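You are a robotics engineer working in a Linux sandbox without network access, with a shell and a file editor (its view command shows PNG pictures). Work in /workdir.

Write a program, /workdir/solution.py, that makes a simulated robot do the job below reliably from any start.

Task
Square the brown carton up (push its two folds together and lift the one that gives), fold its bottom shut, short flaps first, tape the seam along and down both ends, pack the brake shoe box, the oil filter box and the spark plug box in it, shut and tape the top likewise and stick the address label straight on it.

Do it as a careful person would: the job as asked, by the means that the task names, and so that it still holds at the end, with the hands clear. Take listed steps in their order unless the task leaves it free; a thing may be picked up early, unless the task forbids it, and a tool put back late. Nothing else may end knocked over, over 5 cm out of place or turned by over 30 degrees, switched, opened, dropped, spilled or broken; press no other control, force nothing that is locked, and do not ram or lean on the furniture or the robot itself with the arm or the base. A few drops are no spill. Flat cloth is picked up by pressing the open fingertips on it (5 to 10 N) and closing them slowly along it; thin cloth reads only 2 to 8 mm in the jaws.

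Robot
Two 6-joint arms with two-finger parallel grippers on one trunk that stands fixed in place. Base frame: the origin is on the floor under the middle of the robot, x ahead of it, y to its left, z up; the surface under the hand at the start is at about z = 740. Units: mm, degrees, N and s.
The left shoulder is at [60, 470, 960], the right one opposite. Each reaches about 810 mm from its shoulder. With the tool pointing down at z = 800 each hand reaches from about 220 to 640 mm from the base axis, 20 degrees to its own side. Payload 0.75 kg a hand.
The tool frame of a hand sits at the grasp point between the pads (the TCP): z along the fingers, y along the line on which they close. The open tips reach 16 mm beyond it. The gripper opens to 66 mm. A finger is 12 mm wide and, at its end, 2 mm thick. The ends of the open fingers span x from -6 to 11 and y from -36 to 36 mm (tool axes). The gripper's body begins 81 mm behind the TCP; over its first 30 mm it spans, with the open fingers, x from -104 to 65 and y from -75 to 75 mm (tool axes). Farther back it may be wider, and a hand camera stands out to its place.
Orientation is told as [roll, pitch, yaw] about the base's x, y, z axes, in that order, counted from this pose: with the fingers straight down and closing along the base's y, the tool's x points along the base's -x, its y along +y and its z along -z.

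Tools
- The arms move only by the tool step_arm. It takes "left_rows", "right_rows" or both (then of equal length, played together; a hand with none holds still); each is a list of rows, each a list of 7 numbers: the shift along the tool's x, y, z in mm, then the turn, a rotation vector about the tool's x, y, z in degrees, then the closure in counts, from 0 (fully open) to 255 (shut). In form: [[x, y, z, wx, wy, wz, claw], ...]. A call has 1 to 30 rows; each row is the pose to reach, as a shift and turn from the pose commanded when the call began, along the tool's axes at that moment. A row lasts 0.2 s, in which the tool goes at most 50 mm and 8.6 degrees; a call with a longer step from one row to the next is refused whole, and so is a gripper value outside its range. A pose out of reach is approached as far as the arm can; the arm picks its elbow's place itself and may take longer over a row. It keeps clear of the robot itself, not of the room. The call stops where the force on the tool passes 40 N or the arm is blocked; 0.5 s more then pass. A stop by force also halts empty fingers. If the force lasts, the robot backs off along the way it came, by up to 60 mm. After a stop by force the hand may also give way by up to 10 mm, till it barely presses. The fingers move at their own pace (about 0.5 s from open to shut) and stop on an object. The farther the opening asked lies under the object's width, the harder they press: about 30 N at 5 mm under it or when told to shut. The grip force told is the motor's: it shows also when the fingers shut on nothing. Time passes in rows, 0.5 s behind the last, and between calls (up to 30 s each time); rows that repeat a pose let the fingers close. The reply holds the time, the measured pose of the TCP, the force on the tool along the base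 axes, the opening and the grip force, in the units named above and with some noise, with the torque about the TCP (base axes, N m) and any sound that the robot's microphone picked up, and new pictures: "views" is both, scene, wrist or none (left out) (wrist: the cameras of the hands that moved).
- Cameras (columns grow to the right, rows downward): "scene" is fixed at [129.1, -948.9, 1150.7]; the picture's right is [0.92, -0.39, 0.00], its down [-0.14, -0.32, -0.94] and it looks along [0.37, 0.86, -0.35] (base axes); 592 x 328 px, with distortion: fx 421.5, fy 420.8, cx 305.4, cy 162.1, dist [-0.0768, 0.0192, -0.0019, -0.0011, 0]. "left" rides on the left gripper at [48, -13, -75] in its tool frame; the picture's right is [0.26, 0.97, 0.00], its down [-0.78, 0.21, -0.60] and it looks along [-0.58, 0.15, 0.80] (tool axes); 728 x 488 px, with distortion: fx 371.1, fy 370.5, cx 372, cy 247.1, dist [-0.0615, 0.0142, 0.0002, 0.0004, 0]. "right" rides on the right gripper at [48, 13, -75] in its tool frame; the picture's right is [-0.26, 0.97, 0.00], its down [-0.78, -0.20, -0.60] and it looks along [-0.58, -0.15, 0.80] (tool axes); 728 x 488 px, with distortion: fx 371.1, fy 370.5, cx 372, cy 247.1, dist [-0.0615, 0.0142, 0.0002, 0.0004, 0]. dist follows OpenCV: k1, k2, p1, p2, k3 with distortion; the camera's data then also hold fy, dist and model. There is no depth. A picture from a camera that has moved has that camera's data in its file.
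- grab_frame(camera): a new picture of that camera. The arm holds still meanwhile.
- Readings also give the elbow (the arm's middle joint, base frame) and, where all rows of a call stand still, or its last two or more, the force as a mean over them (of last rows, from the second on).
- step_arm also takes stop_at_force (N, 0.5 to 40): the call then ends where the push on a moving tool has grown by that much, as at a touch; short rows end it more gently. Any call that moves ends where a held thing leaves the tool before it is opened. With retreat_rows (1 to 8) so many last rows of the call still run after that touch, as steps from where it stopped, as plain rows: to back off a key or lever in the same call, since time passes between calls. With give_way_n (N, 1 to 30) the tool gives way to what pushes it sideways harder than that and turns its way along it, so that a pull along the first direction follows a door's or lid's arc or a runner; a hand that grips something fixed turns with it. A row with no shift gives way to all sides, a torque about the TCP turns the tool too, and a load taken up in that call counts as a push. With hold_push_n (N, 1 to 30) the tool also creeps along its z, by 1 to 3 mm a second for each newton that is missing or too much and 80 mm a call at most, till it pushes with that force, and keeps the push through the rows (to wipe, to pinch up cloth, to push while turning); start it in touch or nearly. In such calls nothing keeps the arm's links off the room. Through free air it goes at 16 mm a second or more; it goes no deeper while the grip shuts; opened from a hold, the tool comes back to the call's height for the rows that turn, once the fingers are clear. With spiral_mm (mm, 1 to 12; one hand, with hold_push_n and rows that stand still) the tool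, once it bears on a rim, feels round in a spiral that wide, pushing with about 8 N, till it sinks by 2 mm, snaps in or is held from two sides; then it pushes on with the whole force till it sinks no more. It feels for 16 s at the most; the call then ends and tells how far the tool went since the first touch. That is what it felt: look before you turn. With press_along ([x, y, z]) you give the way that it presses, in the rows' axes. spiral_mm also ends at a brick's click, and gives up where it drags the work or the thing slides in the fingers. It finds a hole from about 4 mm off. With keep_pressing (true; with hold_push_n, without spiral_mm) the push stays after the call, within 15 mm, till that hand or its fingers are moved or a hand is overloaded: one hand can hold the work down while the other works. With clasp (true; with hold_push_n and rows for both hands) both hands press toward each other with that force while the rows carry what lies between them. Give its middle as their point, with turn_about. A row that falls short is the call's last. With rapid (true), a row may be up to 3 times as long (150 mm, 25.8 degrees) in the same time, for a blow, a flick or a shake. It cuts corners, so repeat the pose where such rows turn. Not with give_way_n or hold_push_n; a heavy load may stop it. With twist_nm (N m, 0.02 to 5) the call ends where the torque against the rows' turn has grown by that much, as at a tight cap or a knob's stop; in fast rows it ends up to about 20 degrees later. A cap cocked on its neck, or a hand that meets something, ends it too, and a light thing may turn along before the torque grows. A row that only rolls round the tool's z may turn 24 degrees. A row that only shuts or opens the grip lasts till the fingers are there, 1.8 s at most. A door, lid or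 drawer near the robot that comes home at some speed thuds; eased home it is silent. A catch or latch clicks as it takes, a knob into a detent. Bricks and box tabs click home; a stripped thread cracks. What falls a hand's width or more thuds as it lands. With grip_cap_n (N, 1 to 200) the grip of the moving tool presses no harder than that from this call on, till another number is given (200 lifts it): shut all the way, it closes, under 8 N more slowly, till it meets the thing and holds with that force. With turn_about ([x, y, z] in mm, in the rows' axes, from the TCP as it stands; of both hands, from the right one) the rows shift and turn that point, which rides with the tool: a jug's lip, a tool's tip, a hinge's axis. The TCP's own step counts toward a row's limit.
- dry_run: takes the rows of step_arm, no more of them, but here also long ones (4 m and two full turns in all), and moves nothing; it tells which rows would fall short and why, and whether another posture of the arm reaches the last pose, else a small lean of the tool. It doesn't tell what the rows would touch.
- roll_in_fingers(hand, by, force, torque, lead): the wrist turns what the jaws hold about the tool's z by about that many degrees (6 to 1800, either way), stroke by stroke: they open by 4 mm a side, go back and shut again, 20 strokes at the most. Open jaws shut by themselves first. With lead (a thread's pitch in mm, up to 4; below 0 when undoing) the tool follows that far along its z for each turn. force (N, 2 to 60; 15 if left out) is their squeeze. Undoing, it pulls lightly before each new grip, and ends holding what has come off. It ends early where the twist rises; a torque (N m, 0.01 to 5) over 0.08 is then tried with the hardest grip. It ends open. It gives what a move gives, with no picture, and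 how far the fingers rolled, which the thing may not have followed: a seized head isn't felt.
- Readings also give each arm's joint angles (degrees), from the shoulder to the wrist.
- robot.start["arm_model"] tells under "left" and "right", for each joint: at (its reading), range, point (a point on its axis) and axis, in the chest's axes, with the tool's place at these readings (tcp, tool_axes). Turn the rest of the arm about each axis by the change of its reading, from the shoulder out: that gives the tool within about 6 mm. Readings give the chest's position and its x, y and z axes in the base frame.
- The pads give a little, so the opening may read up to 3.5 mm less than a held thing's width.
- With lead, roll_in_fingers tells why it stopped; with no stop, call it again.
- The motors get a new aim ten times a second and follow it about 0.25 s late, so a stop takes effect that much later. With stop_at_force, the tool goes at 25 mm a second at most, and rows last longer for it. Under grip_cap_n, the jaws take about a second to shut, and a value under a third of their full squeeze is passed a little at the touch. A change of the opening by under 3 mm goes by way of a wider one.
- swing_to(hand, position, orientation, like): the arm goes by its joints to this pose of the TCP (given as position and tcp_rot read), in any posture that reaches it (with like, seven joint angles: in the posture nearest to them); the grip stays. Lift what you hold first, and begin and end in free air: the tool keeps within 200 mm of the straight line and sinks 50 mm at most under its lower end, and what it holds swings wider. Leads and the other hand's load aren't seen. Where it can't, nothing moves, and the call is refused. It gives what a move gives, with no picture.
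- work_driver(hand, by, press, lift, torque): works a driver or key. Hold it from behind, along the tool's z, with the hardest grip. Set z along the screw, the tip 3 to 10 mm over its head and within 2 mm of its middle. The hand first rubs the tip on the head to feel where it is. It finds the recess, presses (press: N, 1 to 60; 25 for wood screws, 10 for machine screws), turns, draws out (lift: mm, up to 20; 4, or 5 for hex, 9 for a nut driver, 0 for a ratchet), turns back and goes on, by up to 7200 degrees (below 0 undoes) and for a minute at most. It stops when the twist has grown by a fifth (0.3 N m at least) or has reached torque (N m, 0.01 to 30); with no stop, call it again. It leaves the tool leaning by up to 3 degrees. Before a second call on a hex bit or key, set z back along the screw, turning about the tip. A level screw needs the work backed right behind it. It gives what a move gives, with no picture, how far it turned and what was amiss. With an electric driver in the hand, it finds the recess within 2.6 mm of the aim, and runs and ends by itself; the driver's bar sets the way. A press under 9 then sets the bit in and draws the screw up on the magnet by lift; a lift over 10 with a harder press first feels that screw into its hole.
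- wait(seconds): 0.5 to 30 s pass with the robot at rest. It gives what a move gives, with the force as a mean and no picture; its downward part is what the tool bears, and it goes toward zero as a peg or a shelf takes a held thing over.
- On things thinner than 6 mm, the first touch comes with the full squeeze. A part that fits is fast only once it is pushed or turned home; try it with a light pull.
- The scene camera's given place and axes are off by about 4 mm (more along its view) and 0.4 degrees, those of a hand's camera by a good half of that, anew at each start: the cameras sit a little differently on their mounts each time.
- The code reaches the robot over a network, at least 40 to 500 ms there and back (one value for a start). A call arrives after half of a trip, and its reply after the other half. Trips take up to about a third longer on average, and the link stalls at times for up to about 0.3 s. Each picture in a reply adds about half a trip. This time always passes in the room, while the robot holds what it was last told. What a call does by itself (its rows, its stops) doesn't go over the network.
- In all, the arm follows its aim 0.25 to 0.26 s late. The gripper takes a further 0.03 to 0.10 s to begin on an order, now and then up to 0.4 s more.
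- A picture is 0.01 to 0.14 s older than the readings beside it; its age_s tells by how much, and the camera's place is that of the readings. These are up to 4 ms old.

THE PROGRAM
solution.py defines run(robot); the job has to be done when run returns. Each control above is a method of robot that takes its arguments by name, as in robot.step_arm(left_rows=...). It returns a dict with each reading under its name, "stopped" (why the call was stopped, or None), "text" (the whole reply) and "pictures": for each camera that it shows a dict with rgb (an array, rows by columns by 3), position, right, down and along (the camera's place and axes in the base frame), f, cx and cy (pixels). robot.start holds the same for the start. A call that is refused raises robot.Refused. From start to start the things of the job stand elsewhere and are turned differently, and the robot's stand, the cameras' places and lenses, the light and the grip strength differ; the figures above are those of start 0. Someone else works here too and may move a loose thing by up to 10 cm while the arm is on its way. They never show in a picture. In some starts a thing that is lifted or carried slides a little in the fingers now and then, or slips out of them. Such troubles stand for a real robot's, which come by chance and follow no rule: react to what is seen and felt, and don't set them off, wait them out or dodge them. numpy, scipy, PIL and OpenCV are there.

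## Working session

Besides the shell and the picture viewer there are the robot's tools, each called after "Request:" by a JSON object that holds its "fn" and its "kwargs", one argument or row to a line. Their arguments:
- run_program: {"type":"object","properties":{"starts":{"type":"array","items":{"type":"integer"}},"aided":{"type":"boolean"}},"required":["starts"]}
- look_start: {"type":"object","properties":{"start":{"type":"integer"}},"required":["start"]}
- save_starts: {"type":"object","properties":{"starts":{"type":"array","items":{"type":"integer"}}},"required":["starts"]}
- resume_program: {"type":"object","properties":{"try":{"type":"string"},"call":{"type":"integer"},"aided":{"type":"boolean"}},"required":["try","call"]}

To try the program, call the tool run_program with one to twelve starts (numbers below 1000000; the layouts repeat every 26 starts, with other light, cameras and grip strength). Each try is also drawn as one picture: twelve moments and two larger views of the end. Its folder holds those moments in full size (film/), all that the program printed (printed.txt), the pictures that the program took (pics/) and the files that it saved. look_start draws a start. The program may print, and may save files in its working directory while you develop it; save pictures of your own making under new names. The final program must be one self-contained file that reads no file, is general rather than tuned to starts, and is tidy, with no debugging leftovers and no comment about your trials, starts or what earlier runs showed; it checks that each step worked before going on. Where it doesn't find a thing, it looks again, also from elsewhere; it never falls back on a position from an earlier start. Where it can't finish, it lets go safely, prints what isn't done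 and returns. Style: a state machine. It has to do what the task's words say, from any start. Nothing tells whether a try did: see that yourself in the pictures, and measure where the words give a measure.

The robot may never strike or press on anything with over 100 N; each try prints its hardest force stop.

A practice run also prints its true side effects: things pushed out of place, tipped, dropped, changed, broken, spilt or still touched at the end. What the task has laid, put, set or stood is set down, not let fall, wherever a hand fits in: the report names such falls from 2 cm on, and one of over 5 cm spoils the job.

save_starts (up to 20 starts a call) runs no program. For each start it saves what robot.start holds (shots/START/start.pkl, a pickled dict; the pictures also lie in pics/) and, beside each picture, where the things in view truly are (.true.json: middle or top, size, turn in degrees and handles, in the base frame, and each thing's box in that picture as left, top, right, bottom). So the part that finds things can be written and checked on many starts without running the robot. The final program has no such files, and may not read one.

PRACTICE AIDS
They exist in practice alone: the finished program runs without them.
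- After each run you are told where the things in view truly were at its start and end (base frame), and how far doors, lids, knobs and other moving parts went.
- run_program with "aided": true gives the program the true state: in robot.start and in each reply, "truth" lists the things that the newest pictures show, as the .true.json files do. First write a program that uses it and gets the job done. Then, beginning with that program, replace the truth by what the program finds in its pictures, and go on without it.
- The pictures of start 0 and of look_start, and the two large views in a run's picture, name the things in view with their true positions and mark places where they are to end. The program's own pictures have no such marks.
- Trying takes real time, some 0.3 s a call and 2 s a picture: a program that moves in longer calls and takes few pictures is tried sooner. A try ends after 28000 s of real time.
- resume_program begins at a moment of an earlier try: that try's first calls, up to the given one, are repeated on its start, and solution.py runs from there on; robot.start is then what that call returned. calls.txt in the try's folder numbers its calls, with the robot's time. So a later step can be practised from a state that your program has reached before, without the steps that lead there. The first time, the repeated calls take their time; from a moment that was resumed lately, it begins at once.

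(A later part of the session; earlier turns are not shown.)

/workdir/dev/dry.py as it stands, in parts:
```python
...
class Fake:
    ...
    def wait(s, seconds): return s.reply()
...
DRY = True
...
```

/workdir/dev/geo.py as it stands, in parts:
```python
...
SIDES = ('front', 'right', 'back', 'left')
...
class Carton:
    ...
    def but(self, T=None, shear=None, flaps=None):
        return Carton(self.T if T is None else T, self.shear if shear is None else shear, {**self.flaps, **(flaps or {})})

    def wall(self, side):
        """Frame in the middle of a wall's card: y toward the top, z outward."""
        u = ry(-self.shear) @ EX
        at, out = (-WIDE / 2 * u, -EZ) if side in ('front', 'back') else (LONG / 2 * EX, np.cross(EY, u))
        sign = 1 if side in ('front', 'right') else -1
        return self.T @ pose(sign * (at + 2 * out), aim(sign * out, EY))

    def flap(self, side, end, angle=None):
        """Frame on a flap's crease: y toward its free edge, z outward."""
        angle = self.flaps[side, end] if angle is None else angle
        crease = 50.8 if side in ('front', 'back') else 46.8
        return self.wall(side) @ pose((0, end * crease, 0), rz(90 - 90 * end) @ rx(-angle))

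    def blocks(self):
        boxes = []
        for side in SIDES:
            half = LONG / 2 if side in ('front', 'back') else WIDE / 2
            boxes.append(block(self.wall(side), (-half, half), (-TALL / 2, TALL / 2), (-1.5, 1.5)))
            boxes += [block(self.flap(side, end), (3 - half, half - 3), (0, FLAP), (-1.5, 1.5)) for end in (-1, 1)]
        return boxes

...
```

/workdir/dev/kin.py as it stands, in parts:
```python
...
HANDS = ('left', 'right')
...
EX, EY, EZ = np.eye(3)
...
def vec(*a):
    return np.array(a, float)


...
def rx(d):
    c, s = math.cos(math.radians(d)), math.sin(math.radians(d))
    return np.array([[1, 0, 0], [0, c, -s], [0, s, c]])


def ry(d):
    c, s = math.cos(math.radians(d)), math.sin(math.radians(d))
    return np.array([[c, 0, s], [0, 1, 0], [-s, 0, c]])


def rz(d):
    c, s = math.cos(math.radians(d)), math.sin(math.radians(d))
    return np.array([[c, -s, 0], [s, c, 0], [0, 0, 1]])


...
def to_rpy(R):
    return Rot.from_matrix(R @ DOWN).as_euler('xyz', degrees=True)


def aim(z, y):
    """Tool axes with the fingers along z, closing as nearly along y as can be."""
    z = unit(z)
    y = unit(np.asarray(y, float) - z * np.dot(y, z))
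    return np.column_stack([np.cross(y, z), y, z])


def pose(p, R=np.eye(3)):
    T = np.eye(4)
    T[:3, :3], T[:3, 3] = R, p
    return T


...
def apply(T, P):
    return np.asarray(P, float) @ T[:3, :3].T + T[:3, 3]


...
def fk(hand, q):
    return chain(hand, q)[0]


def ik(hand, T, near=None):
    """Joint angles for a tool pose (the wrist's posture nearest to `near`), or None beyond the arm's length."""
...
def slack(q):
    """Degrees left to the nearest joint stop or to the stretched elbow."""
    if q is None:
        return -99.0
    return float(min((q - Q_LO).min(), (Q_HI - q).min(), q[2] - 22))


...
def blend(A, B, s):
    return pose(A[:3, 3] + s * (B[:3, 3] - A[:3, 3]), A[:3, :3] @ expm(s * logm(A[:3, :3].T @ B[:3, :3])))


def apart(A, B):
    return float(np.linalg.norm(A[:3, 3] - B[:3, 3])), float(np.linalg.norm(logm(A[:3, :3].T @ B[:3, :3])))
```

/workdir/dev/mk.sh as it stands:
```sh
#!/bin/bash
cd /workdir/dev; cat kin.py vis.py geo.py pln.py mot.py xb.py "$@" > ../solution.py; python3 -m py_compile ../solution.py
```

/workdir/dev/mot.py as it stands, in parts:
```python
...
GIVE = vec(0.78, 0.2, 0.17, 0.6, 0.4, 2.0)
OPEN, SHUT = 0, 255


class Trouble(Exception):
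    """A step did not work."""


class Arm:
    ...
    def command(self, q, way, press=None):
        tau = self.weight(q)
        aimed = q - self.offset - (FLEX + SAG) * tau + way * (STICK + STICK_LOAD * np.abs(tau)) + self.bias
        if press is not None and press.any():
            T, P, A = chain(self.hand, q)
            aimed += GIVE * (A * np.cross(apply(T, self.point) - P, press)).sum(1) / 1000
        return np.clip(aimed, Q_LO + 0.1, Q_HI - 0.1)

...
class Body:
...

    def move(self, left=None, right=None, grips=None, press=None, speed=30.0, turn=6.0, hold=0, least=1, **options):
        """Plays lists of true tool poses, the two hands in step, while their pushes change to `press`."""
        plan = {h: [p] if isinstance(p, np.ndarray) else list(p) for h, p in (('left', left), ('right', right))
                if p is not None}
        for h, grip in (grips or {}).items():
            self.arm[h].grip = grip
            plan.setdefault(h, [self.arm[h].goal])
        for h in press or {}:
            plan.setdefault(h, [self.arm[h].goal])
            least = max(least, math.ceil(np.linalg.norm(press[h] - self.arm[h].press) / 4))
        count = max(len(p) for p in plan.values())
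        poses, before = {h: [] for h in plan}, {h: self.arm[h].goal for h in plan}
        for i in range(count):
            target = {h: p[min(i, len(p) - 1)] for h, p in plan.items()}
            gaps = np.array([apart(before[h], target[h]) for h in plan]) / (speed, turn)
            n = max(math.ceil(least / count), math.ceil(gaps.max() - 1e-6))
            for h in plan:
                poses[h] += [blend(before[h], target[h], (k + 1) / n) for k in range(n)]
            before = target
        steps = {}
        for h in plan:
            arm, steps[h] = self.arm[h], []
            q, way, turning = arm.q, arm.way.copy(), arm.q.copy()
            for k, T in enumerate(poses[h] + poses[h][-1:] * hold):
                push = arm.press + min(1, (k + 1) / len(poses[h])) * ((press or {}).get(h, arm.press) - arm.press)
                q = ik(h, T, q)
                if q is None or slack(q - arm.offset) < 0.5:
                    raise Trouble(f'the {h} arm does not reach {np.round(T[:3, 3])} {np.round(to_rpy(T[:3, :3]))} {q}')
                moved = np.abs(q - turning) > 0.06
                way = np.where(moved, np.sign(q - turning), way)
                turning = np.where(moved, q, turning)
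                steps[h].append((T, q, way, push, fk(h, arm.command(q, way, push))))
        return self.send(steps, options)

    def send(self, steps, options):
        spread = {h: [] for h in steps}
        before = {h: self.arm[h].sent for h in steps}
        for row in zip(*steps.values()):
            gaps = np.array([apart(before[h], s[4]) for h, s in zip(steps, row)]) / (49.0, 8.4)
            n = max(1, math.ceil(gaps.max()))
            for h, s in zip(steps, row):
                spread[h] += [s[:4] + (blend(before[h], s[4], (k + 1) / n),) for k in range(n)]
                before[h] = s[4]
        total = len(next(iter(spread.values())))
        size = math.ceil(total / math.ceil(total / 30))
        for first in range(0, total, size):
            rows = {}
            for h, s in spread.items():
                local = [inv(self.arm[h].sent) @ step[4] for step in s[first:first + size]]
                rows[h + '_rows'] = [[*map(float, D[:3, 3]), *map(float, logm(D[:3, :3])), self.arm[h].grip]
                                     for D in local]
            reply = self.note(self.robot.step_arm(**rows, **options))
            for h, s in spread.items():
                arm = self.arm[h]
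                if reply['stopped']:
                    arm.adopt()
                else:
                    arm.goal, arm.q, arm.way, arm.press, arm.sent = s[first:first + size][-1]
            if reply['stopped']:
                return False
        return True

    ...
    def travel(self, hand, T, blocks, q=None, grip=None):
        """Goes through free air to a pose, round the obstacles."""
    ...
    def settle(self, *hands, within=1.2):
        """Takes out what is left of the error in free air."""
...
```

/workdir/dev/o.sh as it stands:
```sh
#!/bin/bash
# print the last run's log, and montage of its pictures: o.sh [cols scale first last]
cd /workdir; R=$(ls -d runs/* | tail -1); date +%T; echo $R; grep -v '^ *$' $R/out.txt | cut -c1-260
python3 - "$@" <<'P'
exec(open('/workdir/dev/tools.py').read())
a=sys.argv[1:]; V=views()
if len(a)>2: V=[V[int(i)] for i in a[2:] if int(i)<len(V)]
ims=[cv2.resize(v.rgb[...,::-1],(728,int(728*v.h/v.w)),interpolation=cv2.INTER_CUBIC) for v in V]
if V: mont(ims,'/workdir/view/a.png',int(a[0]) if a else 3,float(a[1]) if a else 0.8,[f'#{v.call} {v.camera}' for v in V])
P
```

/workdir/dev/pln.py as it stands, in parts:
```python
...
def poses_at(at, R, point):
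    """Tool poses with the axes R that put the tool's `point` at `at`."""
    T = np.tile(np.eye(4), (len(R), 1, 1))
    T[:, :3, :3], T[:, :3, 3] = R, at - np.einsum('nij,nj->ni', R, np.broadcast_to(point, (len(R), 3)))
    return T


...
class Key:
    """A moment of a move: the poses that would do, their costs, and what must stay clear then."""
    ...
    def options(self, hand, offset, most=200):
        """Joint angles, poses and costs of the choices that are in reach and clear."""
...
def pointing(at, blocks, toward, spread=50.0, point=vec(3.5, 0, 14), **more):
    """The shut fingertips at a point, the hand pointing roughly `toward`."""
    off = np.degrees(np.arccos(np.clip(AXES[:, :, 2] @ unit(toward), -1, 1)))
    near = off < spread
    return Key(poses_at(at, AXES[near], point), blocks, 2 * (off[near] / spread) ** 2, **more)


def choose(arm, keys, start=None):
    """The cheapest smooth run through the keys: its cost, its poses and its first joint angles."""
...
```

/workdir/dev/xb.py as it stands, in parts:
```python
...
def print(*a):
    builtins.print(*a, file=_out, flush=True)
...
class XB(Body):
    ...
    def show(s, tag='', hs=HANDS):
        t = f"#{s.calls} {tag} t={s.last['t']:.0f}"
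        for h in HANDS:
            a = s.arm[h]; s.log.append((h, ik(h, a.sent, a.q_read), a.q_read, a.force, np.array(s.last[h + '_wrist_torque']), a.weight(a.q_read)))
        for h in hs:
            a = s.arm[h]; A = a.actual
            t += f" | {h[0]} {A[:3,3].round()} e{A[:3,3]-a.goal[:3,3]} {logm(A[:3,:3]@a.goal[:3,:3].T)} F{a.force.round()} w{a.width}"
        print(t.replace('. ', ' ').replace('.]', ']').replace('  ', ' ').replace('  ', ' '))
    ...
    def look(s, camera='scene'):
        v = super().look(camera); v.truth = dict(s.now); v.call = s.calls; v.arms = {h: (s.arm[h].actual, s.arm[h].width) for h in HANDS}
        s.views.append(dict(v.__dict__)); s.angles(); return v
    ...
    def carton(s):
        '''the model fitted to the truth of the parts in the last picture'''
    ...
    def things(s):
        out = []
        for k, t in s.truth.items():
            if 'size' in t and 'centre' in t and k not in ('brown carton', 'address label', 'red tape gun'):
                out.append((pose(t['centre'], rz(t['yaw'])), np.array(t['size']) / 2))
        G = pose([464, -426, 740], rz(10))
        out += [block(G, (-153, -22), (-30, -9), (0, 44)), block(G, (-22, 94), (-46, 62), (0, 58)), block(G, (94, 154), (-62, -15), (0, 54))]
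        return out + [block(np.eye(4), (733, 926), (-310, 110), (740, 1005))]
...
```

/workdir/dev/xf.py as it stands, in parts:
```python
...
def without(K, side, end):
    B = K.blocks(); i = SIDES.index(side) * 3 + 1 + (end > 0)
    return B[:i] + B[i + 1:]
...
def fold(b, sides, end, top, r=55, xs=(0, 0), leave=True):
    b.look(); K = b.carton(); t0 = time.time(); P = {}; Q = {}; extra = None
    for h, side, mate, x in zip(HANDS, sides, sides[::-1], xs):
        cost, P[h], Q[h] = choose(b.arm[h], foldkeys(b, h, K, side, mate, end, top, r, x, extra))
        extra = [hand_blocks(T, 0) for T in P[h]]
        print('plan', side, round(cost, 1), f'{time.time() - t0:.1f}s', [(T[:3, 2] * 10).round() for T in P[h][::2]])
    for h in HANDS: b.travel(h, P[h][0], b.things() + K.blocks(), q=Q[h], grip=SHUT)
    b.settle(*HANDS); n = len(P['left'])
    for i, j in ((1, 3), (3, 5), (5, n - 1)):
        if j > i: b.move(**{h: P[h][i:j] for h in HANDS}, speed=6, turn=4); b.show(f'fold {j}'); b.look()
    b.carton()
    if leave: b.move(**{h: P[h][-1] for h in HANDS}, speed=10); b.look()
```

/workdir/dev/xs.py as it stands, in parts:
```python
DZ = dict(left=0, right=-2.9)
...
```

```bash
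cd /workdir && dev/o.sh 4 0.5 5 6 7 8 9 10 11 12 13 14 15 16 17 | tail -n +15
```

```text
     lW=91 rW=91 carton[347, -109, 883] y-91 t90
     K [ 423.5 -109.5  883. ] X [  -2. -100.   -0.] Y [   1.    0. -100.] res 0.6
#44 down t=86 | l [428 21 868] e[ 4.6 2.8 -1 ] [0.1 0.2 0.3] F[-6 14 4] w66.0 | r [ 425 -241 865] e[ 1.2 -2.8 -0.8] [-0 0.1 -0.2] F[-6 -8 4] w66.0
     lW=91 rW=91 carton[346, -110, 869] y-91 t90
     K [ 422.8 -110.5  869.4] X [  -2. -100.    0.] Y [   0.   -0. -100.] res 0.6
#47 free t=90 | l [423 43 868] e[-0.6 -0.5 -0.4] [ 0.1 -0.3 -0.6] F[ 6 -5 -6] w66.0 | r [ 424 -264 864] e[ 0.8 -0.8 -1.5] [-0.3 -0.5 0.4] F[-1 2 -5] w66.0
     lW=90 rW=90 carton[346, -110, 866] y-91 t90
     K [ 422.4 -111.   866.4] X [  -1. -100.   -0.] Y [   0.    0. -100.] res 0.6
     K [ 422.4 -111.   866.4] X [  -1. -100.   -0.] Y [   0.    0. -100.] res 0.6
plan left 24.2 1.6s [array([-0., -5., -9.]), array([-0., -5., -9.]), array([-0., -5., -9.]), array([-0., -5., -9.]), array([  1.,  -2., -10.])]
plan right 20.7 2.4s [array([-2.,  5., -9.]), array([-2.,  5., -9.]), array([-1.,  3., -9.]), array([ -1.,   2., -10.]), array([  1.,  -2., -10.])]
#56 fold 3 t=112 | l [433 3 979] e[ 5.5 10.4 0.9] [ 0.8 -0.3 1 ] F[-10 15 1] w0.0 | r [ 432 -221 978] e[ 4.8 -7.4 3.3] [ 0.1 0.1 -0.9] F[-8 -8 0] w0.0
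     bT=2 lB=13 lW=89 rB=12 rW=89 carton[349, -107, 867] y-90 t90
#58 fold 5 t=115 | l [434 -28 960] e[ 7.5 10 4.1] [ 0.8 -0.3 1.1] F[-9 16 0] w0.0 | r [ 434 -191 960] e[ 7.1 -9.7 6.1] [-0.1 -0.1 -1.1] F[-7 -8 1] w0.0
     bT=2 lB=52 lW=89 rB=49 rW=89 carton[349, -107, 866] y-90 t90
#60 fold 9 t=119 | l [423 -33 900] e[-2.8 -1.3 4.8] [-0.2 -0.3 -0.1] F[-5 6 2] w0.0 | r [ 426 -184 897] e[2 2.6 5.5] [ 0.8 -0.4 -0.5] F[2 2 4] w0.0
     lB=130 lW=88 rB=132 rW=88 carton[344, -107, 866] y-90 t90
     K [ 421.  -109.7  866.3] X [  -0. -100.   -0.] Y [   0.    0. -100.] res 0.7
     fT=2 lB=69 lW=88 rB=70 rW=88 carton[343, -107, 866] y-91 t90
     K [ 419.7 -111.4  866.4] X [  -2. -100.    0.] Y [  -0.    0. -100.] res 0.7
plan front 7.4 0.7s [array([ 6., -3., -8.]), array([ 6., -3., -8.]), array([ 4., -4., -9.]), array([ 4., -4., -9.])]
plan back 10.5 1.4s [array([-4.,  8., -5.]), array([-4.,  5., -8.]), array([-4.,  4., -9.]), array([-3.,  2., -9.])]
#70 fold 3 t=139 | l [ 330 -117 982] e[-19.5 -10.2 -0.4] [-0.6 0.6 -1.9] F[-9 14 1] w0.0 | r [ 502 -132 981] e[ 12 -10.1 4 ] [-0.1 -0.8 -1.9] F[16 4 0] w0.0
     bB=7 fB=6 fT=2 lB=69 lW=90 rB=71 rW=90 carton[338, -108, 866] y-92 t89
#72 fold 5 t=143 | l [ 322 -137 973] e[-60.4 -31.1 8.7] [-1.8 1.2 -5.4] F[-17 14 3] w0.0 | r [ 489 -143 963] e[ 28 -23.4 3.8] [ 0.1 -2.3 -3.9] F[24 5 3] w0.0
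     bB=8 fB=8 fT=4 lB=69 lW=90 rB=70 rW=90 carton[322, -119, 866] y-89 t90
#74 fold 7 t=145 | l [ 320 -147 957] e[-73.8 -40.8 24.8] [-3.9 0.5 -6.9] F[-14 -5 16] w0.0 | r [ 491 -152 941] e[ 42.1 -35.1 12.8] [ 1.1 -3.5 -5.1] F[12 -6 9] w0.0
     bB=8 fB=8 fT=3 lB=70 lW=90 rB=70 rW=90 carton[321, -122, 866] y-87 t90
     K [ 397.4 -118.8  866.3] X [   5. -100.   -0.] Y [   0.    0. -100.] res 0.6
     bB=8 fB=8 lB=70 lW=90 rB=70 rW=90 carton[316, -126, 882] y-89 t91
     bB=8 fB=8 lB=70 lW=90 rB=71 rW=90 carton[315, -126, 882] y-89 t91
     K [ 391.8 -124.9  880.8] X [  2. -99.  13.] Y [ -2. -13. -99.] res 0.6
```

View /workdir/view/a.png

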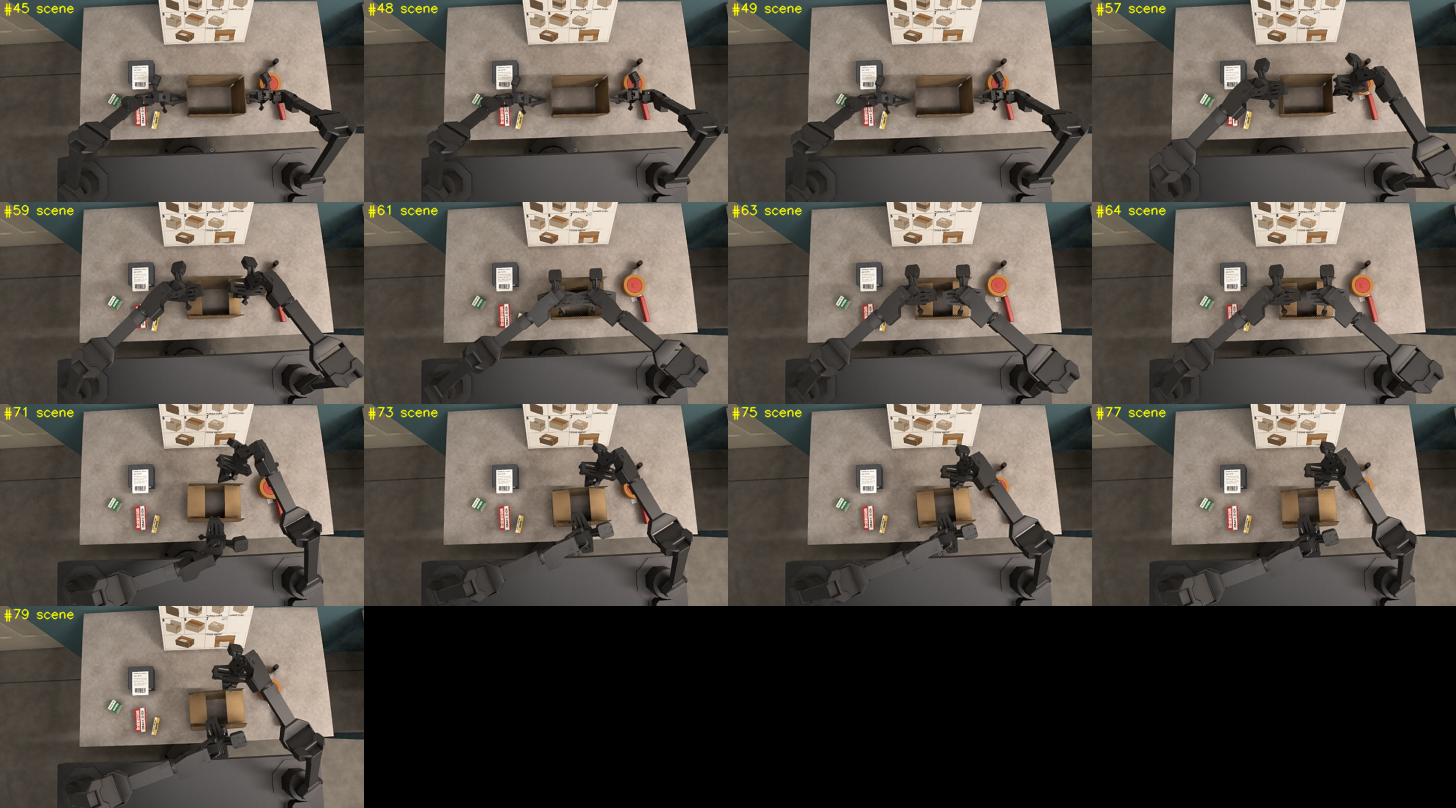

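```bash
cd /workdir/dev
cat > e_a.py <<'E'
def exp(b):
    K = b.K; end = -1; P = {}; W = b.things()
    for h, side in zip(HANDS, ('left', 'right')):
        dz = vec(0, 0, DZ[h]); keys = []
        def pt(a, r, off): return apply(K.flap(side, end, a), (0, r, 1.5 + off)) + dz
        def Ka(a): return K.but(flaps={('left', end): a, ('right', end): a})
        for a in (140, 150, 160, 168):
            keys.append(pointing(pt(a, 46, 1), W + without(Ka(a), side, end), -EZ, 40))
        p = pt(120, 46, 1); keys.append(pointing(p, W + without(Ka(120), side, end), -EZ, 40))
        p[2] = K.T[2, 3] + 80; keys.append(pointing(p, W + Ka(90).blocks(), -EZ, 40))
        cost, P[h], _ = choose(b.arm[h], keys, b.arm[h].q)
        print('plan', side, round(cost, 1), [(T[:3, 2] * 10).round() for T in P[h]])
    for i in range(6):
        b.move(**{h: P[h][i] for h in HANDS}, speed=6, turn=4); b.show(f'fold {i}'); b.look()
    b.wait(5); b.look(); b.carton()
E
python3 ck.py 25 62 && sed -n 60,63p ../runs/025_start11/calls.txt && ./mk.sh ck_state.py xs.py xc.py xf.py e_a.py && python3 dry.py 11; grep plan /tmp/dry/out.txt
```

```text
/workdir/runs/025_start11
60 119.0 s step_arm
61 119.2 s grab_frame
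62 121.7 s step_arm
63 122.0 s grab_frame
plan left inf []
plan right inf []Traceback (most recent call last):
  File "/workdir/dev/dry.py", line 44, in <module>
    builtins.print('DRY: ' + (('FAIL ' + [l for l in t.split('\n') if l.startswith('#')][-1][:30] + '\n' + '\n'.join(t.strip().split('\n')[-4:])) if 'Traceback' in t else 'ok'))
                                         ~~~~~~~~~~~~~~~~~~~~~~~~~~~~~~~~~~~~~~~~~~~~~~~^^^^
IndexError: list index out of range
```

```bash
cd /workdir/dev && sed -i "s/\[l for l in t.split('\\\\n') if l.startswith('#')\]\[-1\]/(['']+[l for l in t.split('\\\\n') if l.startswith('#')])[-1]/" dry.py && cat > e_a.py <<'E'
def exp(b):
    K = b.K; end = -1; P = {}; W = b.things()
    for h, side in zip(HANDS, ('left', 'right')):
        dz = vec(0, 0, DZ[h]); keys = []
        def pt(a, r, off): return apply(K.flap(side, end, a), (0, r, 1.5 + off)) + dz
        def Ka(a):
            B = K.but(flaps={('left', end): a, ('right', end): a}).blocks(); i = SIDES.index(side) * 3
            return B[:i] + B[i + 2:]
        for a in (140, 150, 160, 168):
            keys.append(pointing(pt(a, 46, 1), W + Ka(a), -EZ + 0.3 * K.wall(side)[:3, 2], 28))
        p = pt(120, 46, 1); keys.append(pointing(p, W + Ka(120), -EZ, 40))
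        p[2] = K.T[2, 3] + 80; keys.append(pointing(p, W + Ka(90), -EZ, 40))
        print([len(k.options(h, b.arm[h].offset)[0]) for k in keys])
        cost, P[h], _ = choose(b.arm[h], keys, b.arm[h].q)
        print('plan', side, round(cost, 1), [(T[:3, 2] * 10).round() for T in P[h]])
    for i in range(6):
        b.move(**{h: P[h][i] for h in HANDS}, speed=6, turn=4); b.show(f'fold {i}'); b.look()
    b.wait(5); b.look(); b.carton()
E
python3 ck.py 25 61 && ./mk.sh ck_state.py xs.py xc.py xf.py e_a.py && python3 dry.py 11; head -4 /tmp/dry/out.txt
```

```text
/workdir/runs/025_start11
DRY: ok
[3, 2, 9, 16, 48, 301]
plan left 57.6 [array([  1.,  -2., -10.]), array([  1.,  -2., -10.]), array([  1.,  -2., -10.]), array([  1.,  -2., -10.]), array([-0., -5., -9.]), array([-0., -5., -9.])]
[14, 11, 13, 19, 75, 400]
plan right 45.9 [array([  1.,  -2., -10.]), array([  1.,  -2., -10.]), array([  1.,  -2., -10.]), array([  1.,  -2., -10.]), array([  0.,   0., -10.]), array([  0.,   0., -10.])]
```

Request:
{"fn": "resume_program", "kwargs": {
  "try": "025_start11",
  "call": 61,
  "aided": true
}}

```text
start 11: the program ran to its end; ended at 142 s after 14 calls; force stops 0; side effects: none; picture: runs/026_start11/film.png
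truly, at the start (base frame, mm): brown carton middle [440.0, -25.0, 742.0], turned -90.0 degrees; brake shoe box middle [375.0, 225.0, 757.0], turned 0.0 degrees; brown carton inside top [395.0, -25.0, 818.0], turned -90.0 degrees; oil filter box middle [446.0, 360.0, 760.0], turned 148.0 degrees; spark plug box middle [341.0, 160.0, 752.0], turned 167.0 degrees; address label middle [545.0, 220.0, 815.0], turned -90.0 degrees; brown carton front bottom flap middle [351.0, -25.0, 742.0], turned to 0.0 degrees (shut 90.0, open 0.0); brown carton back bottom flap middle [351.0, -175.0, 751.0], turned to 0.0 degrees (shut 90.0, open 0.0); brown carton left bottom flap middle [355.0, 10.0, 748.0], turned to 0.0 degrees (shut 90.0, open 0.0); brown carton back wall middle [440.0, -175.0, 751.0], turned to 178.0 degrees (shut 90.0, open 0.0); brown carton left wall middle [440.0, 10.0, 748.0], turned to 2.0 degrees (shut 90.0, open 0.0); label feeder middle [571.0, 220.0, 777.0], turned -90.0 degrees; brown carton front top flap middle [529.0, -25.0, 742.0], turned to 0.0 degrees (shut 90.0, open 0.0); brown carton left top flap middle [525.0, 10.0, 748.0], turned to 0.0 degrees (shut 90.0, open 0.0); brown carton back top flap middle [529.0, -175.0, 751.0], turned to 0.0 degrees (shut 90.0, open 0.0); red tape gun middle [464.0, -426.0, 769.0], turned 10.0 degrees
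truly, at the end (base frame, mm): brown carton middle [343.0, -102.0, 866.0], turned -91.0 degrees; brake shoe box middle [373.0, 231.0, 757.0], turned 2.0 degrees; brown carton inside top [420.0, -104.0, 911.0], turned -91.0 degrees; oil filter box middle [446.0, 360.0, 760.0], turned 148.0 degrees; spark plug box middle [341.0, 160.0, 752.0], turned 167.0 degrees; address label middle [545.0, 220.0, 815.0], turned -90.0 degrees; brown carton left bottom flap middle [420.0, -34.0, 917.0], turned to 84.8 degrees (shut 90.0, open 0.0); brown carton right bottom flap middle [420.0, -181.0, 912.0], turned to 91.9 degrees (shut 90.0, open 0.0); brown carton back bottom flap middle [497.0, -113.0, 955.0], turned to 0.0 degrees (shut 90.0, open 0.0); brown carton left wall middle [423.0, 4.0, 866.0], turned to 87.4 degrees (shut 90.0, open 0.0); brown carton front bottom flap middle [342.0, -102.0, 955.0], turned to -1.4 degrees (shut 90.0, open 0.0); brown carton right wall middle [417.0, -219.0, 866.0], turned to 87.4 degrees (shut 90.0, open 0.0); brown carton back wall middle [497.0, -113.0, 866.0], turned to 92.6 degrees (shut 90.0, open 0.0); brown carton left top flap middle [423.0, 4.0, 782.0], turned to 0.0 degrees (shut 90.0, open 0.0); brown carton front top flap middle [344.0, -103.0, 778.0], turned to 0.9 degrees (shut 90.0, open 0.0); brown carton back top flap middle [496.0, -113.0, 778.0], turned to 1.7 degrees (shut 90.0, open 0.0)
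truly, parts that move: brown carton front bottom flap turns from 90 (shut) to 0 (open) degrees: 0 at the start, -1.4 to 0.4 on the way, -1.4 at the end; brown carton back bottom flap turns from 90 (shut) to 0 (open) degrees: 0 at the start, 0 to 0 on the way, 0 at the end; brown carton left bottom flap turns from 90 (shut) to 0 (open) degrees: 0 at the start, 0 to 142.8 on the way, 84.8 at the end; brown carton back wall turns from 90 (shut) to 0 (open) degrees: 178 at the start, 89.3 to 178 on the way, 92.6 at the end; brown carton left wall turns from 90 (shut) to 0 (open) degrees: 2 at the start, 2 to 90.7 on the way, 87.4 at the end; brown carton front top flap turns from 90 (shut) to 0 (open) degrees: 0 at the start, 0 to 3.8 on the way, 0.9 at the end; brown carton left top flap turns from 90 (shut) to 0 (open) degrees: 0 at the start, 0 to 0 on the way, 0 at the end; brown carton back top flap turns from 90 (shut) to 0 (open) degrees: 0 at the start, -0.1 to 2 on the way, 1.7 at the end
```

```bash
cd /workdir && dev/o.sh 4 0.5
```

```text
06:58:56
runs/026_start11
[3, 2, 9, 16, 48, 301]
plan left 57.6 [array([  1.,  -2., -10.]), array([  1.,  -2., -10.]), array([  1.,  -2., -10.]), array([  1.,  -2., -10.]), array([-0., -5., -9.]), array([-0., -5., -9.])]
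[14, 11, 13, 19, 75, 400]
plan right 45.9 [array([  1.,  -2., -10.]), array([  1.,  -2., -10.]), array([  1.,  -2., -10.]), array([  1.,  -2., -10.]), array([  0.,   0., -10.]), array([  0.,   0., -10.])]
#62 fold 0 t=123 | l [418 -31 903] e[-4.9 -3.4 9.2] [-0.4 -0.7 -0.6] F[ 11 -18 3] w0.0 | r [ 424 -186 899] e[0.9 4.6 7.8] [ 0.9 -0.7 0.4] F[9 8 2] w0.0
     lB=130 lW=88 rB=132 rW=88 carton[343, -107, 866] y-91 t90
#64 fold 1 t=126 | l [415 -25 897] e[-7.7 -6.8 9.1] [-0.9 -0.2 -0.8] F[ 11 -17 1] w0.0 | r [ 424 -190 894] e[0.8 6.5 8 ] [ 0.8 -0.9 0.8] F[7 9 1] w0.0
     lB=140 lW=87 rB=140 rW=87 carton[343, -107, 866] y-91 t90
#66 fold 2 t=128 | l [412 -22 897] e[-11 -10.4 12.6] [-1.5 -0.5 -1.3] F[ 9 -17 4] w0.0 | r [ 421 -195 889] e[-2.2 8.9 7.1] [ 0.7 -0.7 1.1] F[7 9 0] w0.0
     fT=4 lB=141 lW=87 rB=152 rW=87 carton[340, -105, 866] y-91 t90
#68 fold 3 t=130 | l [410 -19 896] e[-13.4 -12.7 13.6] [-1.7 -0.5 -1.5] F[ 7 -18 4] w0.0 | r [ 421 -198 887] e[-1.7 11.8 6.8] [ 1 -0.7 1.2] F[ 8 11 1] w0.0
     fT=2 lB=143 lW=86 rB=159 rW=86 carton[342, -102, 866] y-91 t90
#70 fold 4 t=132 | l [419 -31 907] e[-3.9 -0 3.6] [ 0.1 -0.2 -0.2] F[ 10 -13 1] w0.0 | r [ 425 -179 907] e[0 3.1 3.7] [ 0.2 -0.1 0.2] F[-7 -4 -0] w0.0
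     bT=2 lB=118 lW=87 rB=119 rW=87 carton[343, -102, 866] y-91 t90
#72 fold 5 t=136 | l [420 -28 957] e[-3.4 2.7 -0.5] [ 0.4 -0.1 0.1] F[ 0 0 -5] w0.0 | r [ 425 -180 963] e[-0.5 1.8 3.2] [0.3 0.3 0.3] F[ 1 -0 -4] w0.0
     lB=85 lW=87 rB=92 rW=87 carton[343, -102, 866] y-91 t90
     K [ 420.  -107.6  866.4] X [  -3. -100.    0.] Y [  -0.   -0. -100.] res 0.8
```

```bash
cd /workdir/dev
cat > e_a.py <<'E'
def exp(b):
    if DRY: b.carton = lambda: b.K
    fold(b, ('front', 'back'), -1, 92)
    b.wait(3); b.look(); b.carton()
E
python3 ck.py 26 75 && ./mk.sh ck_state.py xs.py xc.py xf.py e_a.py && python3 dry.py 11; grep plan /tmp/dry/out.txt
```

```text
/workdir/runs/026_start11
DRY: ok
plan front 5.5 1.6s [array([ 6., -3., -8.]), array([ 6., -3., -8.]), array([ 4., -4., -9.]), array([ 4., -4., -9.])]
plan back 10.2 2.8s [array([-4.,  8., -5.]), array([-4.,  5., -8.]), array([-4.,  4., -9.]), array([-3.,  2., -9.])]
```

Request:
{"fn": "resume_program", "kwargs": {
  "try": "026_start11",
  "call": 75,
  "aided": true
}}

```text
start 11: the program ran to its end; ended at 172 s after 16 calls; force stops 0; side effects: none; picture: runs/027_start11/film.png
truly, at the start (base frame, mm): brown carton middle [440.0, -25.0, 742.0], turned -90.0 degrees; brake shoe box middle [375.0, 225.0, 757.0], turned 0.0 degrees; brown carton inside top [395.0, -25.0, 818.0], turned -90.0 degrees; oil filter box middle [446.0, 360.0, 760.0], turned 148.0 degrees; spark plug box middle [341.0, 160.0, 752.0], turned 167.0 degrees; address label middle [545.0, 220.0, 815.0], turned -90.0 degrees; brown carton front bottom flap middle [351.0, -25.0, 742.0], turned to 0.0 degrees (shut 90.0, open 0.0); brown carton back bottom flap middle [351.0, -175.0, 751.0], turned to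 0.0 degrees (shut 90.0, open 0.0); brown carton left bottom flap middle [355.0, 10.0, 748.0], turned to 0.0 degrees (shut 90.0, open 0.0); brown carton back wall middle [440.0, -175.0, 751.0], turned to 178.0 degrees (shut 90.0, open 0.0); brown carton left wall middle [440.0, 10.0, 748.0], turned to 2.0 degrees (shut 90.0, open 0.0); label feeder middle [571.0, 220.0, 777.0], turned -90.0 degrees; brown carton front top flap middle [529.0, -25.0, 742.0], turned to 0.0 degrees (shut 90.0, open 0.0); brown carton left top flap middle [525.0, 10.0, 748.0], turned to 0.0 degrees (shut 90.0, open 0.0); brown carton back top flap middle [529.0, -175.0, 751.0], turned to 0.0 degrees (shut 90.0, open 0.0); red tape gun middle [464.0, -426.0, 769.0], turned 10.0 degrees
truly, at the end (base frame, mm): brown carton middle [398.0, -93.0, 866.0], turned -91.0 degrees; brake shoe box middle [373.0, 231.0, 757.0], turned 2.0 degrees; brown carton inside top [475.0, -94.0, 911.0], turned -91.0 degrees; oil filter box middle [446.0, 360.0, 760.0], turned 148.0 degrees; spark plug box middle [341.0, 160.0, 752.0], turned 167.0 degrees; address label middle [545.0, 220.0, 815.0], turned -90.0 degrees; brown carton front bottom flap middle [403.0, -93.0, 955.0], turned to 7.4 degrees (shut 90.0, open 0.0); brown carton back bottom flap middle [525.0, -101.0, 944.0], turned to 44.3 degrees (shut 90.0, open 0.0); brown carton right bottom flap middle [475.0, -171.0, 912.0], turned to 91.7 degrees (shut 90.0, open 0.0); brown carton left bottom flap middle [474.0, -24.0, 914.0], turned to 89.3 degrees (shut 90.0, open 0.0); brown carton right wall middle [473.0, -209.0, 866.0], turned to 87.4 degrees (shut 90.0, open 0.0); brown carton back wall middle [551.0, -102.0, 866.0], turned to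 92.6 degrees (shut 90.0, open 0.0); brown carton left wall middle [476.0, 14.0, 866.0], turned to 87.4 degrees (shut 90.0, open 0.0); brown carton front top flap middle [397.0, -93.0, 778.0], turned to -1.3 degrees (shut 90.0, open 0.0); brown carton right top flap middle [473.0, -209.0, 782.0], turned to -0.0 degrees (shut 90.0, open 0.0); brown carton back top flap middle [550.0, -102.0, 778.0], turned to 1.6 degrees (shut 90.0, open 0.0)
truly, parts that move: brown carton front bottom flap turns from 90 (shut) to 0 (open) degrees: 0 at the start, -1.4 to 19.4 on the way, 7.4 at the end; brown carton back bottom flap turns from 90 (shut) to 0 (open) degrees: 0 at the start, 0 to 88.9 on the way, 44.3 at the end; brown carton left bottom flap turns from 90 (shut) to 0 (open) degrees: 0 at the start, 0 to 142.8 on the way, 89.3 at the end; brown carton back wall turns from 90 (shut) to 0 (open) degrees: 178 at the start, 91.3 to 178 on the way, 92.6 at the end; brown carton left wall turns from 90 (shut) to 0 (open) degrees: 2 at the start, 2 to 88.7 on the way, 87.4 at the end; brown carton front top flap turns from 90 (shut) to 0 (open) degrees: 0 at the start, -2.3 to 0.9 on the way, -1.3 at the end; brown carton left top flap turns from 90 (shut) to 0 (open) degrees: 0 at the start, 0 to 0 on the way, 0 at the end; brown carton back top flap turns from 90 (shut) to 0 (open) degrees: 0 at the start, -0.1 to 7.2 on the way, 1.6 at the end
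```

```bash
cd /workdir && dev/o.sh 3 0.5
```

```text
07:00:59
runs/027_start11
     bT=2 lB=85 lW=87 rB=92 rW=87 carton[343, -102, 866] y-91 t90
     K [ 420.  -107.5  866.4] X [  -3. -100.    0.] Y [   0.   -0. -100.] res 0.8
plan front 5.5 1.1s [array([ 6., -3., -8.]), array([ 6., -3., -8.]), array([ 4., -4., -9.]), array([ 4., -4., -9.])]
plan back 10.2 2.2s [array([-4.,  8., -5.]), array([-4.,  5., -8.]), array([-4.,  4., -9.]), array([-3.,  2., -9.])]
#82 fold 3 t=159 | l [ 331 -109 981] e[-18.5 -7.4 -0.6] [-0.1 0.3 -1.9] F[-7 14 1] w0.0 | r [ 502 -129 976] e[ 10.9 -10.3 -0.8] [ 0 -0.8 -1.7] F[ 5 -1 -4] w0.0
     bB=9 fB=6 lB=85 lW=88 rB=92 rW=88 carton[338, -104, 866] y-93 t90
#84 fold 5 t=162 | l [ 344 -120 972] e[-39.2 -19.1 7.2] [-1 0.4 -3.4] F[-13 10 3] w0.0 | r [ 479 -131 965] e[ 17.2 -14.9 6.8] [ 0.2 -1.7 -2 ] F[20 5 5] w0.0
     bB=37 bT=2 fB=19 lB=85 lW=89 rB=92 rW=89 carton[337, -107, 866] y-93 t90
#86 fold 7 t=165 | l [ 359 -121 937] e[-34.5 -19.3 6 ] [-0.9 0.1 -3.3] F[-6 -4 6] w0.0 | r [ 459 -121 934] e[10 -6.6 6.9] [ 0.6 -1.4 -1.2] F[-6 -7 3] w0.0
     bB=89 bT=6 fB=8 fT=-2 lB=90 lW=87 rB=92 rW=87 carton[372, -104, 866] y-90 t90
     K [ 448.3 -106.4  866.3] X [   1. -100.   -0.] Y [  -0.    0. -100.] res 0.8
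     bB=44 bT=2 fB=7 lB=89 lW=87 rB=92 rW=87 carton[398, -93, 866] y-91 t90
     K [474.5 -97.4 866.4] X [  -1. -100.    0.] Y [  -0.   -0. -100.] res 0.7
```

```bash
cd /workdir/dev
python3 - <<'E'
s = open('mot.py').read()
a = s.index('    def move(self'); b = s.index('    def send(self')
s = s[:a] + '''    def move(self, left=None, right=None, grips=None, press=None, speed=30.0, turn=6.0, hold=0, least=1, **options):
        """Plays lists of true tool poses, the two hands in step; `press` holds the push to have at each or at the end."""
        plan = {h: np.reshape(p, (-1, 4, 4)) for h, p in (('left', left), ('right', right)) if p is not None}
        for h in {**(grips or {}), **(press or {})}:
            plan.setdefault(h, self.arm[h].goal[None])
            self.arm[h].grip = (grips or {}).get(h, self.arm[h].grip)
        count, keys = max(len(p) for p in plan.values()), {}
        for h, p in plan.items():
            arm = self.arm[h]
            push = np.reshape((press or {}).get(h, arm.press), (-1, 3))
            push = push if len(push) == count else np.linspace(arm.press, push[0], count + 1)[1:]
            keys[h] = [(arm.goal, arm.press)] + [(p[min(i, len(p) - 1)], push[i]) for i in range(count)]
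        rows = {h: [] for h in plan}
        for i in range(count):
            gaps = [(*apart(k[i][0], k[i + 1][0]), np.linalg.norm(k[i + 1][1] - k[i][1])) for k in keys.values()]
            n = max(math.ceil(least / count), math.ceil((np.array(gaps) / (speed, turn, 2.0)).max() - 1e-6))
            for h, k in keys.items():
                (A, a), (B, b) = k[i], k[i + 1]
                rows[h] += [(blend(A, B, s), a + s * (b - a)) for s in np.arange(1, n + 1) / n]
        steps = {}
        for h in plan:
            arm, steps[h] = self.arm[h], []
            q, way, turning = arm.q, arm.way.copy(), arm.q.copy()
            for T, push in rows[h] + rows[h][-1:] * hold:
                q = ik(h, T, q)
                if q is None or slack(q - arm.offset) < 0.5:
                    raise Trouble(f'the {h} arm does not reach {np.round(T[:3, 3])} {np.round(to_rpy(T[:3, :3]))} {q}')
                moved = np.abs(q - turning) > 0.06
                way = np.where(moved, np.sign(q - turning), way)
                turning = np.where(moved, q, turning)
                steps[h].append((T, q, way, push, fk(h, arm.command(q, way, push))))
        return self.send(steps, options)

''' + s[b:]
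s = s.replace("OPEN, SHUT = 0, 255\n", """OPEN, SHUT = 0, 255


def opening(width):
    return int(round(255 * (1 - width / 66)))
""")
open('mot.py', 'w').write(s)
E
cat >> xf.py <<'E'
def leaning(R, about_x=(0,), about_y=(0,), about_z=(0,)):
    return np.array([R @ rx(a) @ ry(b) @ rz(c) for a in about_x for b in about_y for c in about_z])
def shortkeys(b, h, K, side, end, r=54):
    W = b.things(); out = K.wall(side)[:3, 2]; dz = vec(0, 0, DZ[h]); keys = []; push = []
    R = np.concatenate([leaning(aim(-EZ, s * out), s * np.arange(0, 25, 6), range(-24, 25, 6)) for s in (1, -1)])
    inner = np.where(R[:, :, 1] @ out > 0, -1, 1)
    def key(p, width, blocks, **k):
        point = np.column_stack([3.5 + 0 * inner, inner * (width / 2 + 1), 14 + 0 * inner])
        return Key(np.concatenate([poses_at(p + dz + x * K.wall(side)[:3, 0], R, point) for x in (-12, 0, 12)]), W + blocks, width=width, **k)
    def Ka(a):
        B = K.but(flaps={('left', end): a, ('right', end): a}).blocks(); i = SIDES.index(side) * 3 + 1 + (end > 0)
        return B[:i] + B[i + 1:]
    keys.append(key(apply(K.flap(side, end, 0), (0, r, 22)), 66, K.blocks(), touch=False)); push.append(0 * EX)
    for a in (0, 15, 35, 55, 75, 95):
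        F = K.flap(side, end, a)
        keys.append(key(apply(F, (0, r, 2.5)), 66, Ka(a))); push.append(-F[:3, 2] * (3.5 if a else 0))
    H = K.flap(side, end, 0)
    keys.append(key(apply(H, (0, -34, -52)), 66, Ka(125))); push.append(-2 * EZ)
    keys.append(key(apply(H, (0, -36, -16)), 17, [], )); push.append(-2 * EZ)
    return keys, push
def shortflaps(b, end):
    b.look(); K = b.carton(); P = {}; Q = {}; F = {}; t0 = time.time()
    for h in HANDS:
        keys, F[h] = shortkeys(b, h, K, h, end)
        keys[-1].blocks = b.things() + [B for i, B in enumerate(K.blocks()) if i // 3 in (0, 2)]
        cost, P[h], Q[h] = choose(b.arm[h], keys)
        print('plan', h, round(cost, 1), f'{time.time() - t0:.1f}s', [(T[:3, 2] * 10).round() for T in P[h][::2]], [len(k.options(h, b.arm[h].offset)[0]) for k in keys])
    for h in HANDS: b.travel(h, P[h][0], b.things() + K.blocks(), q=Q[h], grip=OPEN)
    b.settle(*HANDS)
    for i, j in ((1, 4), (4, 7), (7, 8)):
        b.move(**{h: P[h][i:j] for h in HANDS}, press={h: F[h][i:j] for h in HANDS}, speed=7, turn=4); b.show(f'fold {j}'); b.look()
    b.move(**{h: P[h][8] for h in HANDS}, grips={h: opening(17) for h in HANDS}, speed=7, hold=2); b.show('pinch'); b.look(); b.carton()
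    b.move(**{h: P[h][7] for h in HANDS}, grips={h: OPEN for h in HANDS}, speed=7, press={h: 0 * EX for h in HANDS})
    b.move(**{h: [P[h][6], pose([0, 0, 25]) @ P[h][6]] for h in HANDS}, speed=10); b.look(); b.carton()
E
cat > e_a.py <<'E'
def exp(b):
    if DRY: b.carton = lambda: b.K
    shortflaps(b, -1)
E
python3 ck.py 25 48 && ./mk.sh ck_state.py xs.py xc.py xf.py e_a.py && python3 dry.py 11; grep plan /tmp/dry/out.txt
```

```text
/workdir/runs/025_start11
DRY: ok
plan left 1.4 0.6s [array([-0., -4., -9.]), array([-0., -4., -9.]), array([-0., -4., -9.]), array([-0., -4., -9.]), array([-1., -4., -9.])] [340, 308, 282, 252, 221, 166, 115, 83, 147]
plan right 1.5 1.3s [array([ 0.,  4., -9.]), array([ 0.,  4., -9.]), array([ 0.,  4., -9.]), array([ 0.,  4., -9.]), array([-1.,  4., -9.])] [400, 400, 400, 400, 400, 317, 214, 89, 172]
```

```bash
cd /workdir/dev && python3 - <<'E'
s = open('xf.py').read()
s = s.replace("""    def key(p, width, blocks, **k):
""", """    def key(p, width, blocks, upright=0, **k):
        k['cost'] = np.tile(upright * (R[:, :, 2] @ out / 0.2) ** 2, 3)
""").replace("66, Ka(125)))", "66, Ka(125), 2))").replace("17, [], ))", "17, [], 4))")
open('xf.py', 'w').write(s)
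E
./mk.sh ck_state.py xs.py xc.py xf.py e_a.py && python3 dry.py 11; grep plan /tmp/dry/out.txt
```

```text
DRY: ok
plan left 17.0 0.5s [array([-0., -4., -9.]), array([-0., -4., -9.]), array([-0., -4., -9.]), array([  1.,  -2., -10.]), array([  1.,  -2., -10.])] [340, 308, 282, 252, 221, 166, 115, 83, 147]
plan right 18.0 1.0s [array([ 1.,  4., -9.]), array([ 1.,  4., -9.]), array([  1.,   2., -10.]), array([  1.,  -0., -10.]), array([  2.,  -0., -10.])] [400, 400, 400, 400, 400, 317, 214, 89, 172]
```

Request:
{"fn": "resume_program", "kwargs": {
  "try": "025_start11",
  "call": 48,
  "aided": true
}}

```text
start 11: the program ran to its end; ended at 122 s after 17 calls; force stops 0; side effects: none; picture: runs/028_start11/film.png
truly, at the start (base frame, mm): brown carton middle [440.0, -25.0, 742.0], turned -90.0 degrees; brake shoe box middle [375.0, 225.0, 757.0], turned 0.0 degrees; brown carton inside top [395.0, -25.0, 818.0], turned -90.0 degrees; oil filter box middle [446.0, 360.0, 760.0], turned 148.0 degrees; spark plug box middle [341.0, 160.0, 752.0], turned 167.0 degrees; address label middle [545.0, 220.0, 815.0], turned -90.0 degrees; brown carton front bottom flap middle [351.0, -25.0, 742.0], turned to 0.0 degrees (shut 90.0, open 0.0); brown carton back bottom flap middle [351.0, -175.0, 751.0], turned to 0.0 degrees (shut 90.0, open 0.0); brown carton left bottom flap middle [355.0, 10.0, 748.0], turned to 0.0 degrees (shut 90.0, open 0.0); brown carton back wall middle [440.0, -175.0, 751.0], turned to 178.0 degrees (shut 90.0, open 0.0); brown carton left wall middle [440.0, 10.0, 748.0], turned to 2.0 degrees (shut 90.0, open 0.0); label feeder middle [571.0, 220.0, 777.0], turned -90.0 degrees; brown carton front top flap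 middle [529.0, -25.0, 742.0], turned to 0.0 degrees (shut 90.0, open 0.0); brown carton left top flap middle [525.0, 10.0, 748.0], turned to 0.0 degrees (shut 90.0, open 0.0); brown carton back top flap middle [529.0, -175.0, 751.0], turned to 0.0 degrees (shut 90.0, open 0.0); red tape gun middle [464.0, -426.0, 769.0], turned 10.0 degrees
truly, at the end (base frame, mm): brown carton middle [351.0, -109.0, 866.0], turned -90.0 degrees; brake shoe box middle [373.0, 231.0, 757.0], turned 2.0 degrees; brown carton inside top [428.0, -109.0, 911.0], turned -90.0 degrees; oil filter box middle [446.0, 360.0, 760.0], turned 148.0 degrees; spark plug box middle [341.0, 160.0, 752.0], turned 167.0 degrees; address label middle [545.0, 220.0, 815.0], turned -90.0 degrees; brown carton right bottom flap middle [429.0, -185.0, 916.0], turned to 85.5 degrees (shut 90.0, open 0.0); brown carton left bottom flap middle [428.0, -38.0, 915.0], turned to 87.9 degrees (shut 90.0, open 0.0); brown carton left wall middle [429.0, 1.0, 866.0], turned to 88.3 degrees (shut 90.0, open 0.0); brown carton right wall middle [428.0, -223.0, 866.0], turned to 88.3 degrees (shut 90.0, open 0.0); brown carton back bottom flap middle [506.0, -114.0, 955.0], turned to -1.4 degrees (shut 90.0, open 0.0); brown carton front bottom flap middle [350.0, -109.0, 955.0], turned to -1.4 degrees (shut 90.0, open 0.0); brown carton back wall middle [505.0, -114.0, 866.0], turned to 91.7 degrees (shut 90.0, open 0.0); brown carton left top flap middle [429.0, 1.0, 782.0], turned to 0.0 degrees (shut 90.0, open 0.0); brown carton back top flap middle [504.0, -114.0, 778.0], turned to 1.1 degrees (shut 90.0, open 0.0); brown carton front top flap middle [352.0, -109.0, 778.0], turned to 1.5 degrees (shut 90.0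, open 0.0)
truly, parts that move: brown carton front bottom flap turns from 90 (shut) to 0 (open) degrees: 0 at the start, -2.2 to 0.4 on the way, -1.4 at the end; brown carton back bottom flap turns from 90 (shut) to 0 (open) degrees: 0 at the start, -1.4 to 0 on the way, -1.4 at the end; brown carton left bottom flap turns from 90 (shut) to 0 (open) degrees: 0 at the start, 0 to 163.8 on the way, 87.9 at the end; brown carton back wall turns from 90 (shut) to 0 (open) degrees: 178 at the start, 89.3 to 178 on the way, 91.7 at the end; brown carton left wall turns from 90 (shut) to 0 (open) degrees: 2 at the start, 2 to 90.7 on the way, 88.3 at the end; brown carton front top flap turns from 90 (shut) to 0 (open) degrees: 0 at the start, 0 to 1.5 on the way, 1.5 at the end; brown carton left top flap turns from 90 (shut) to 0 (open) degrees: 0 at the start, 0 to 0 on the way, 0 at the end; brown carton back top flap turns from 90 (shut) to 0 (open) degrees: 0 at the start, 0 to 4.8 on the way, 1.1 at the end
```

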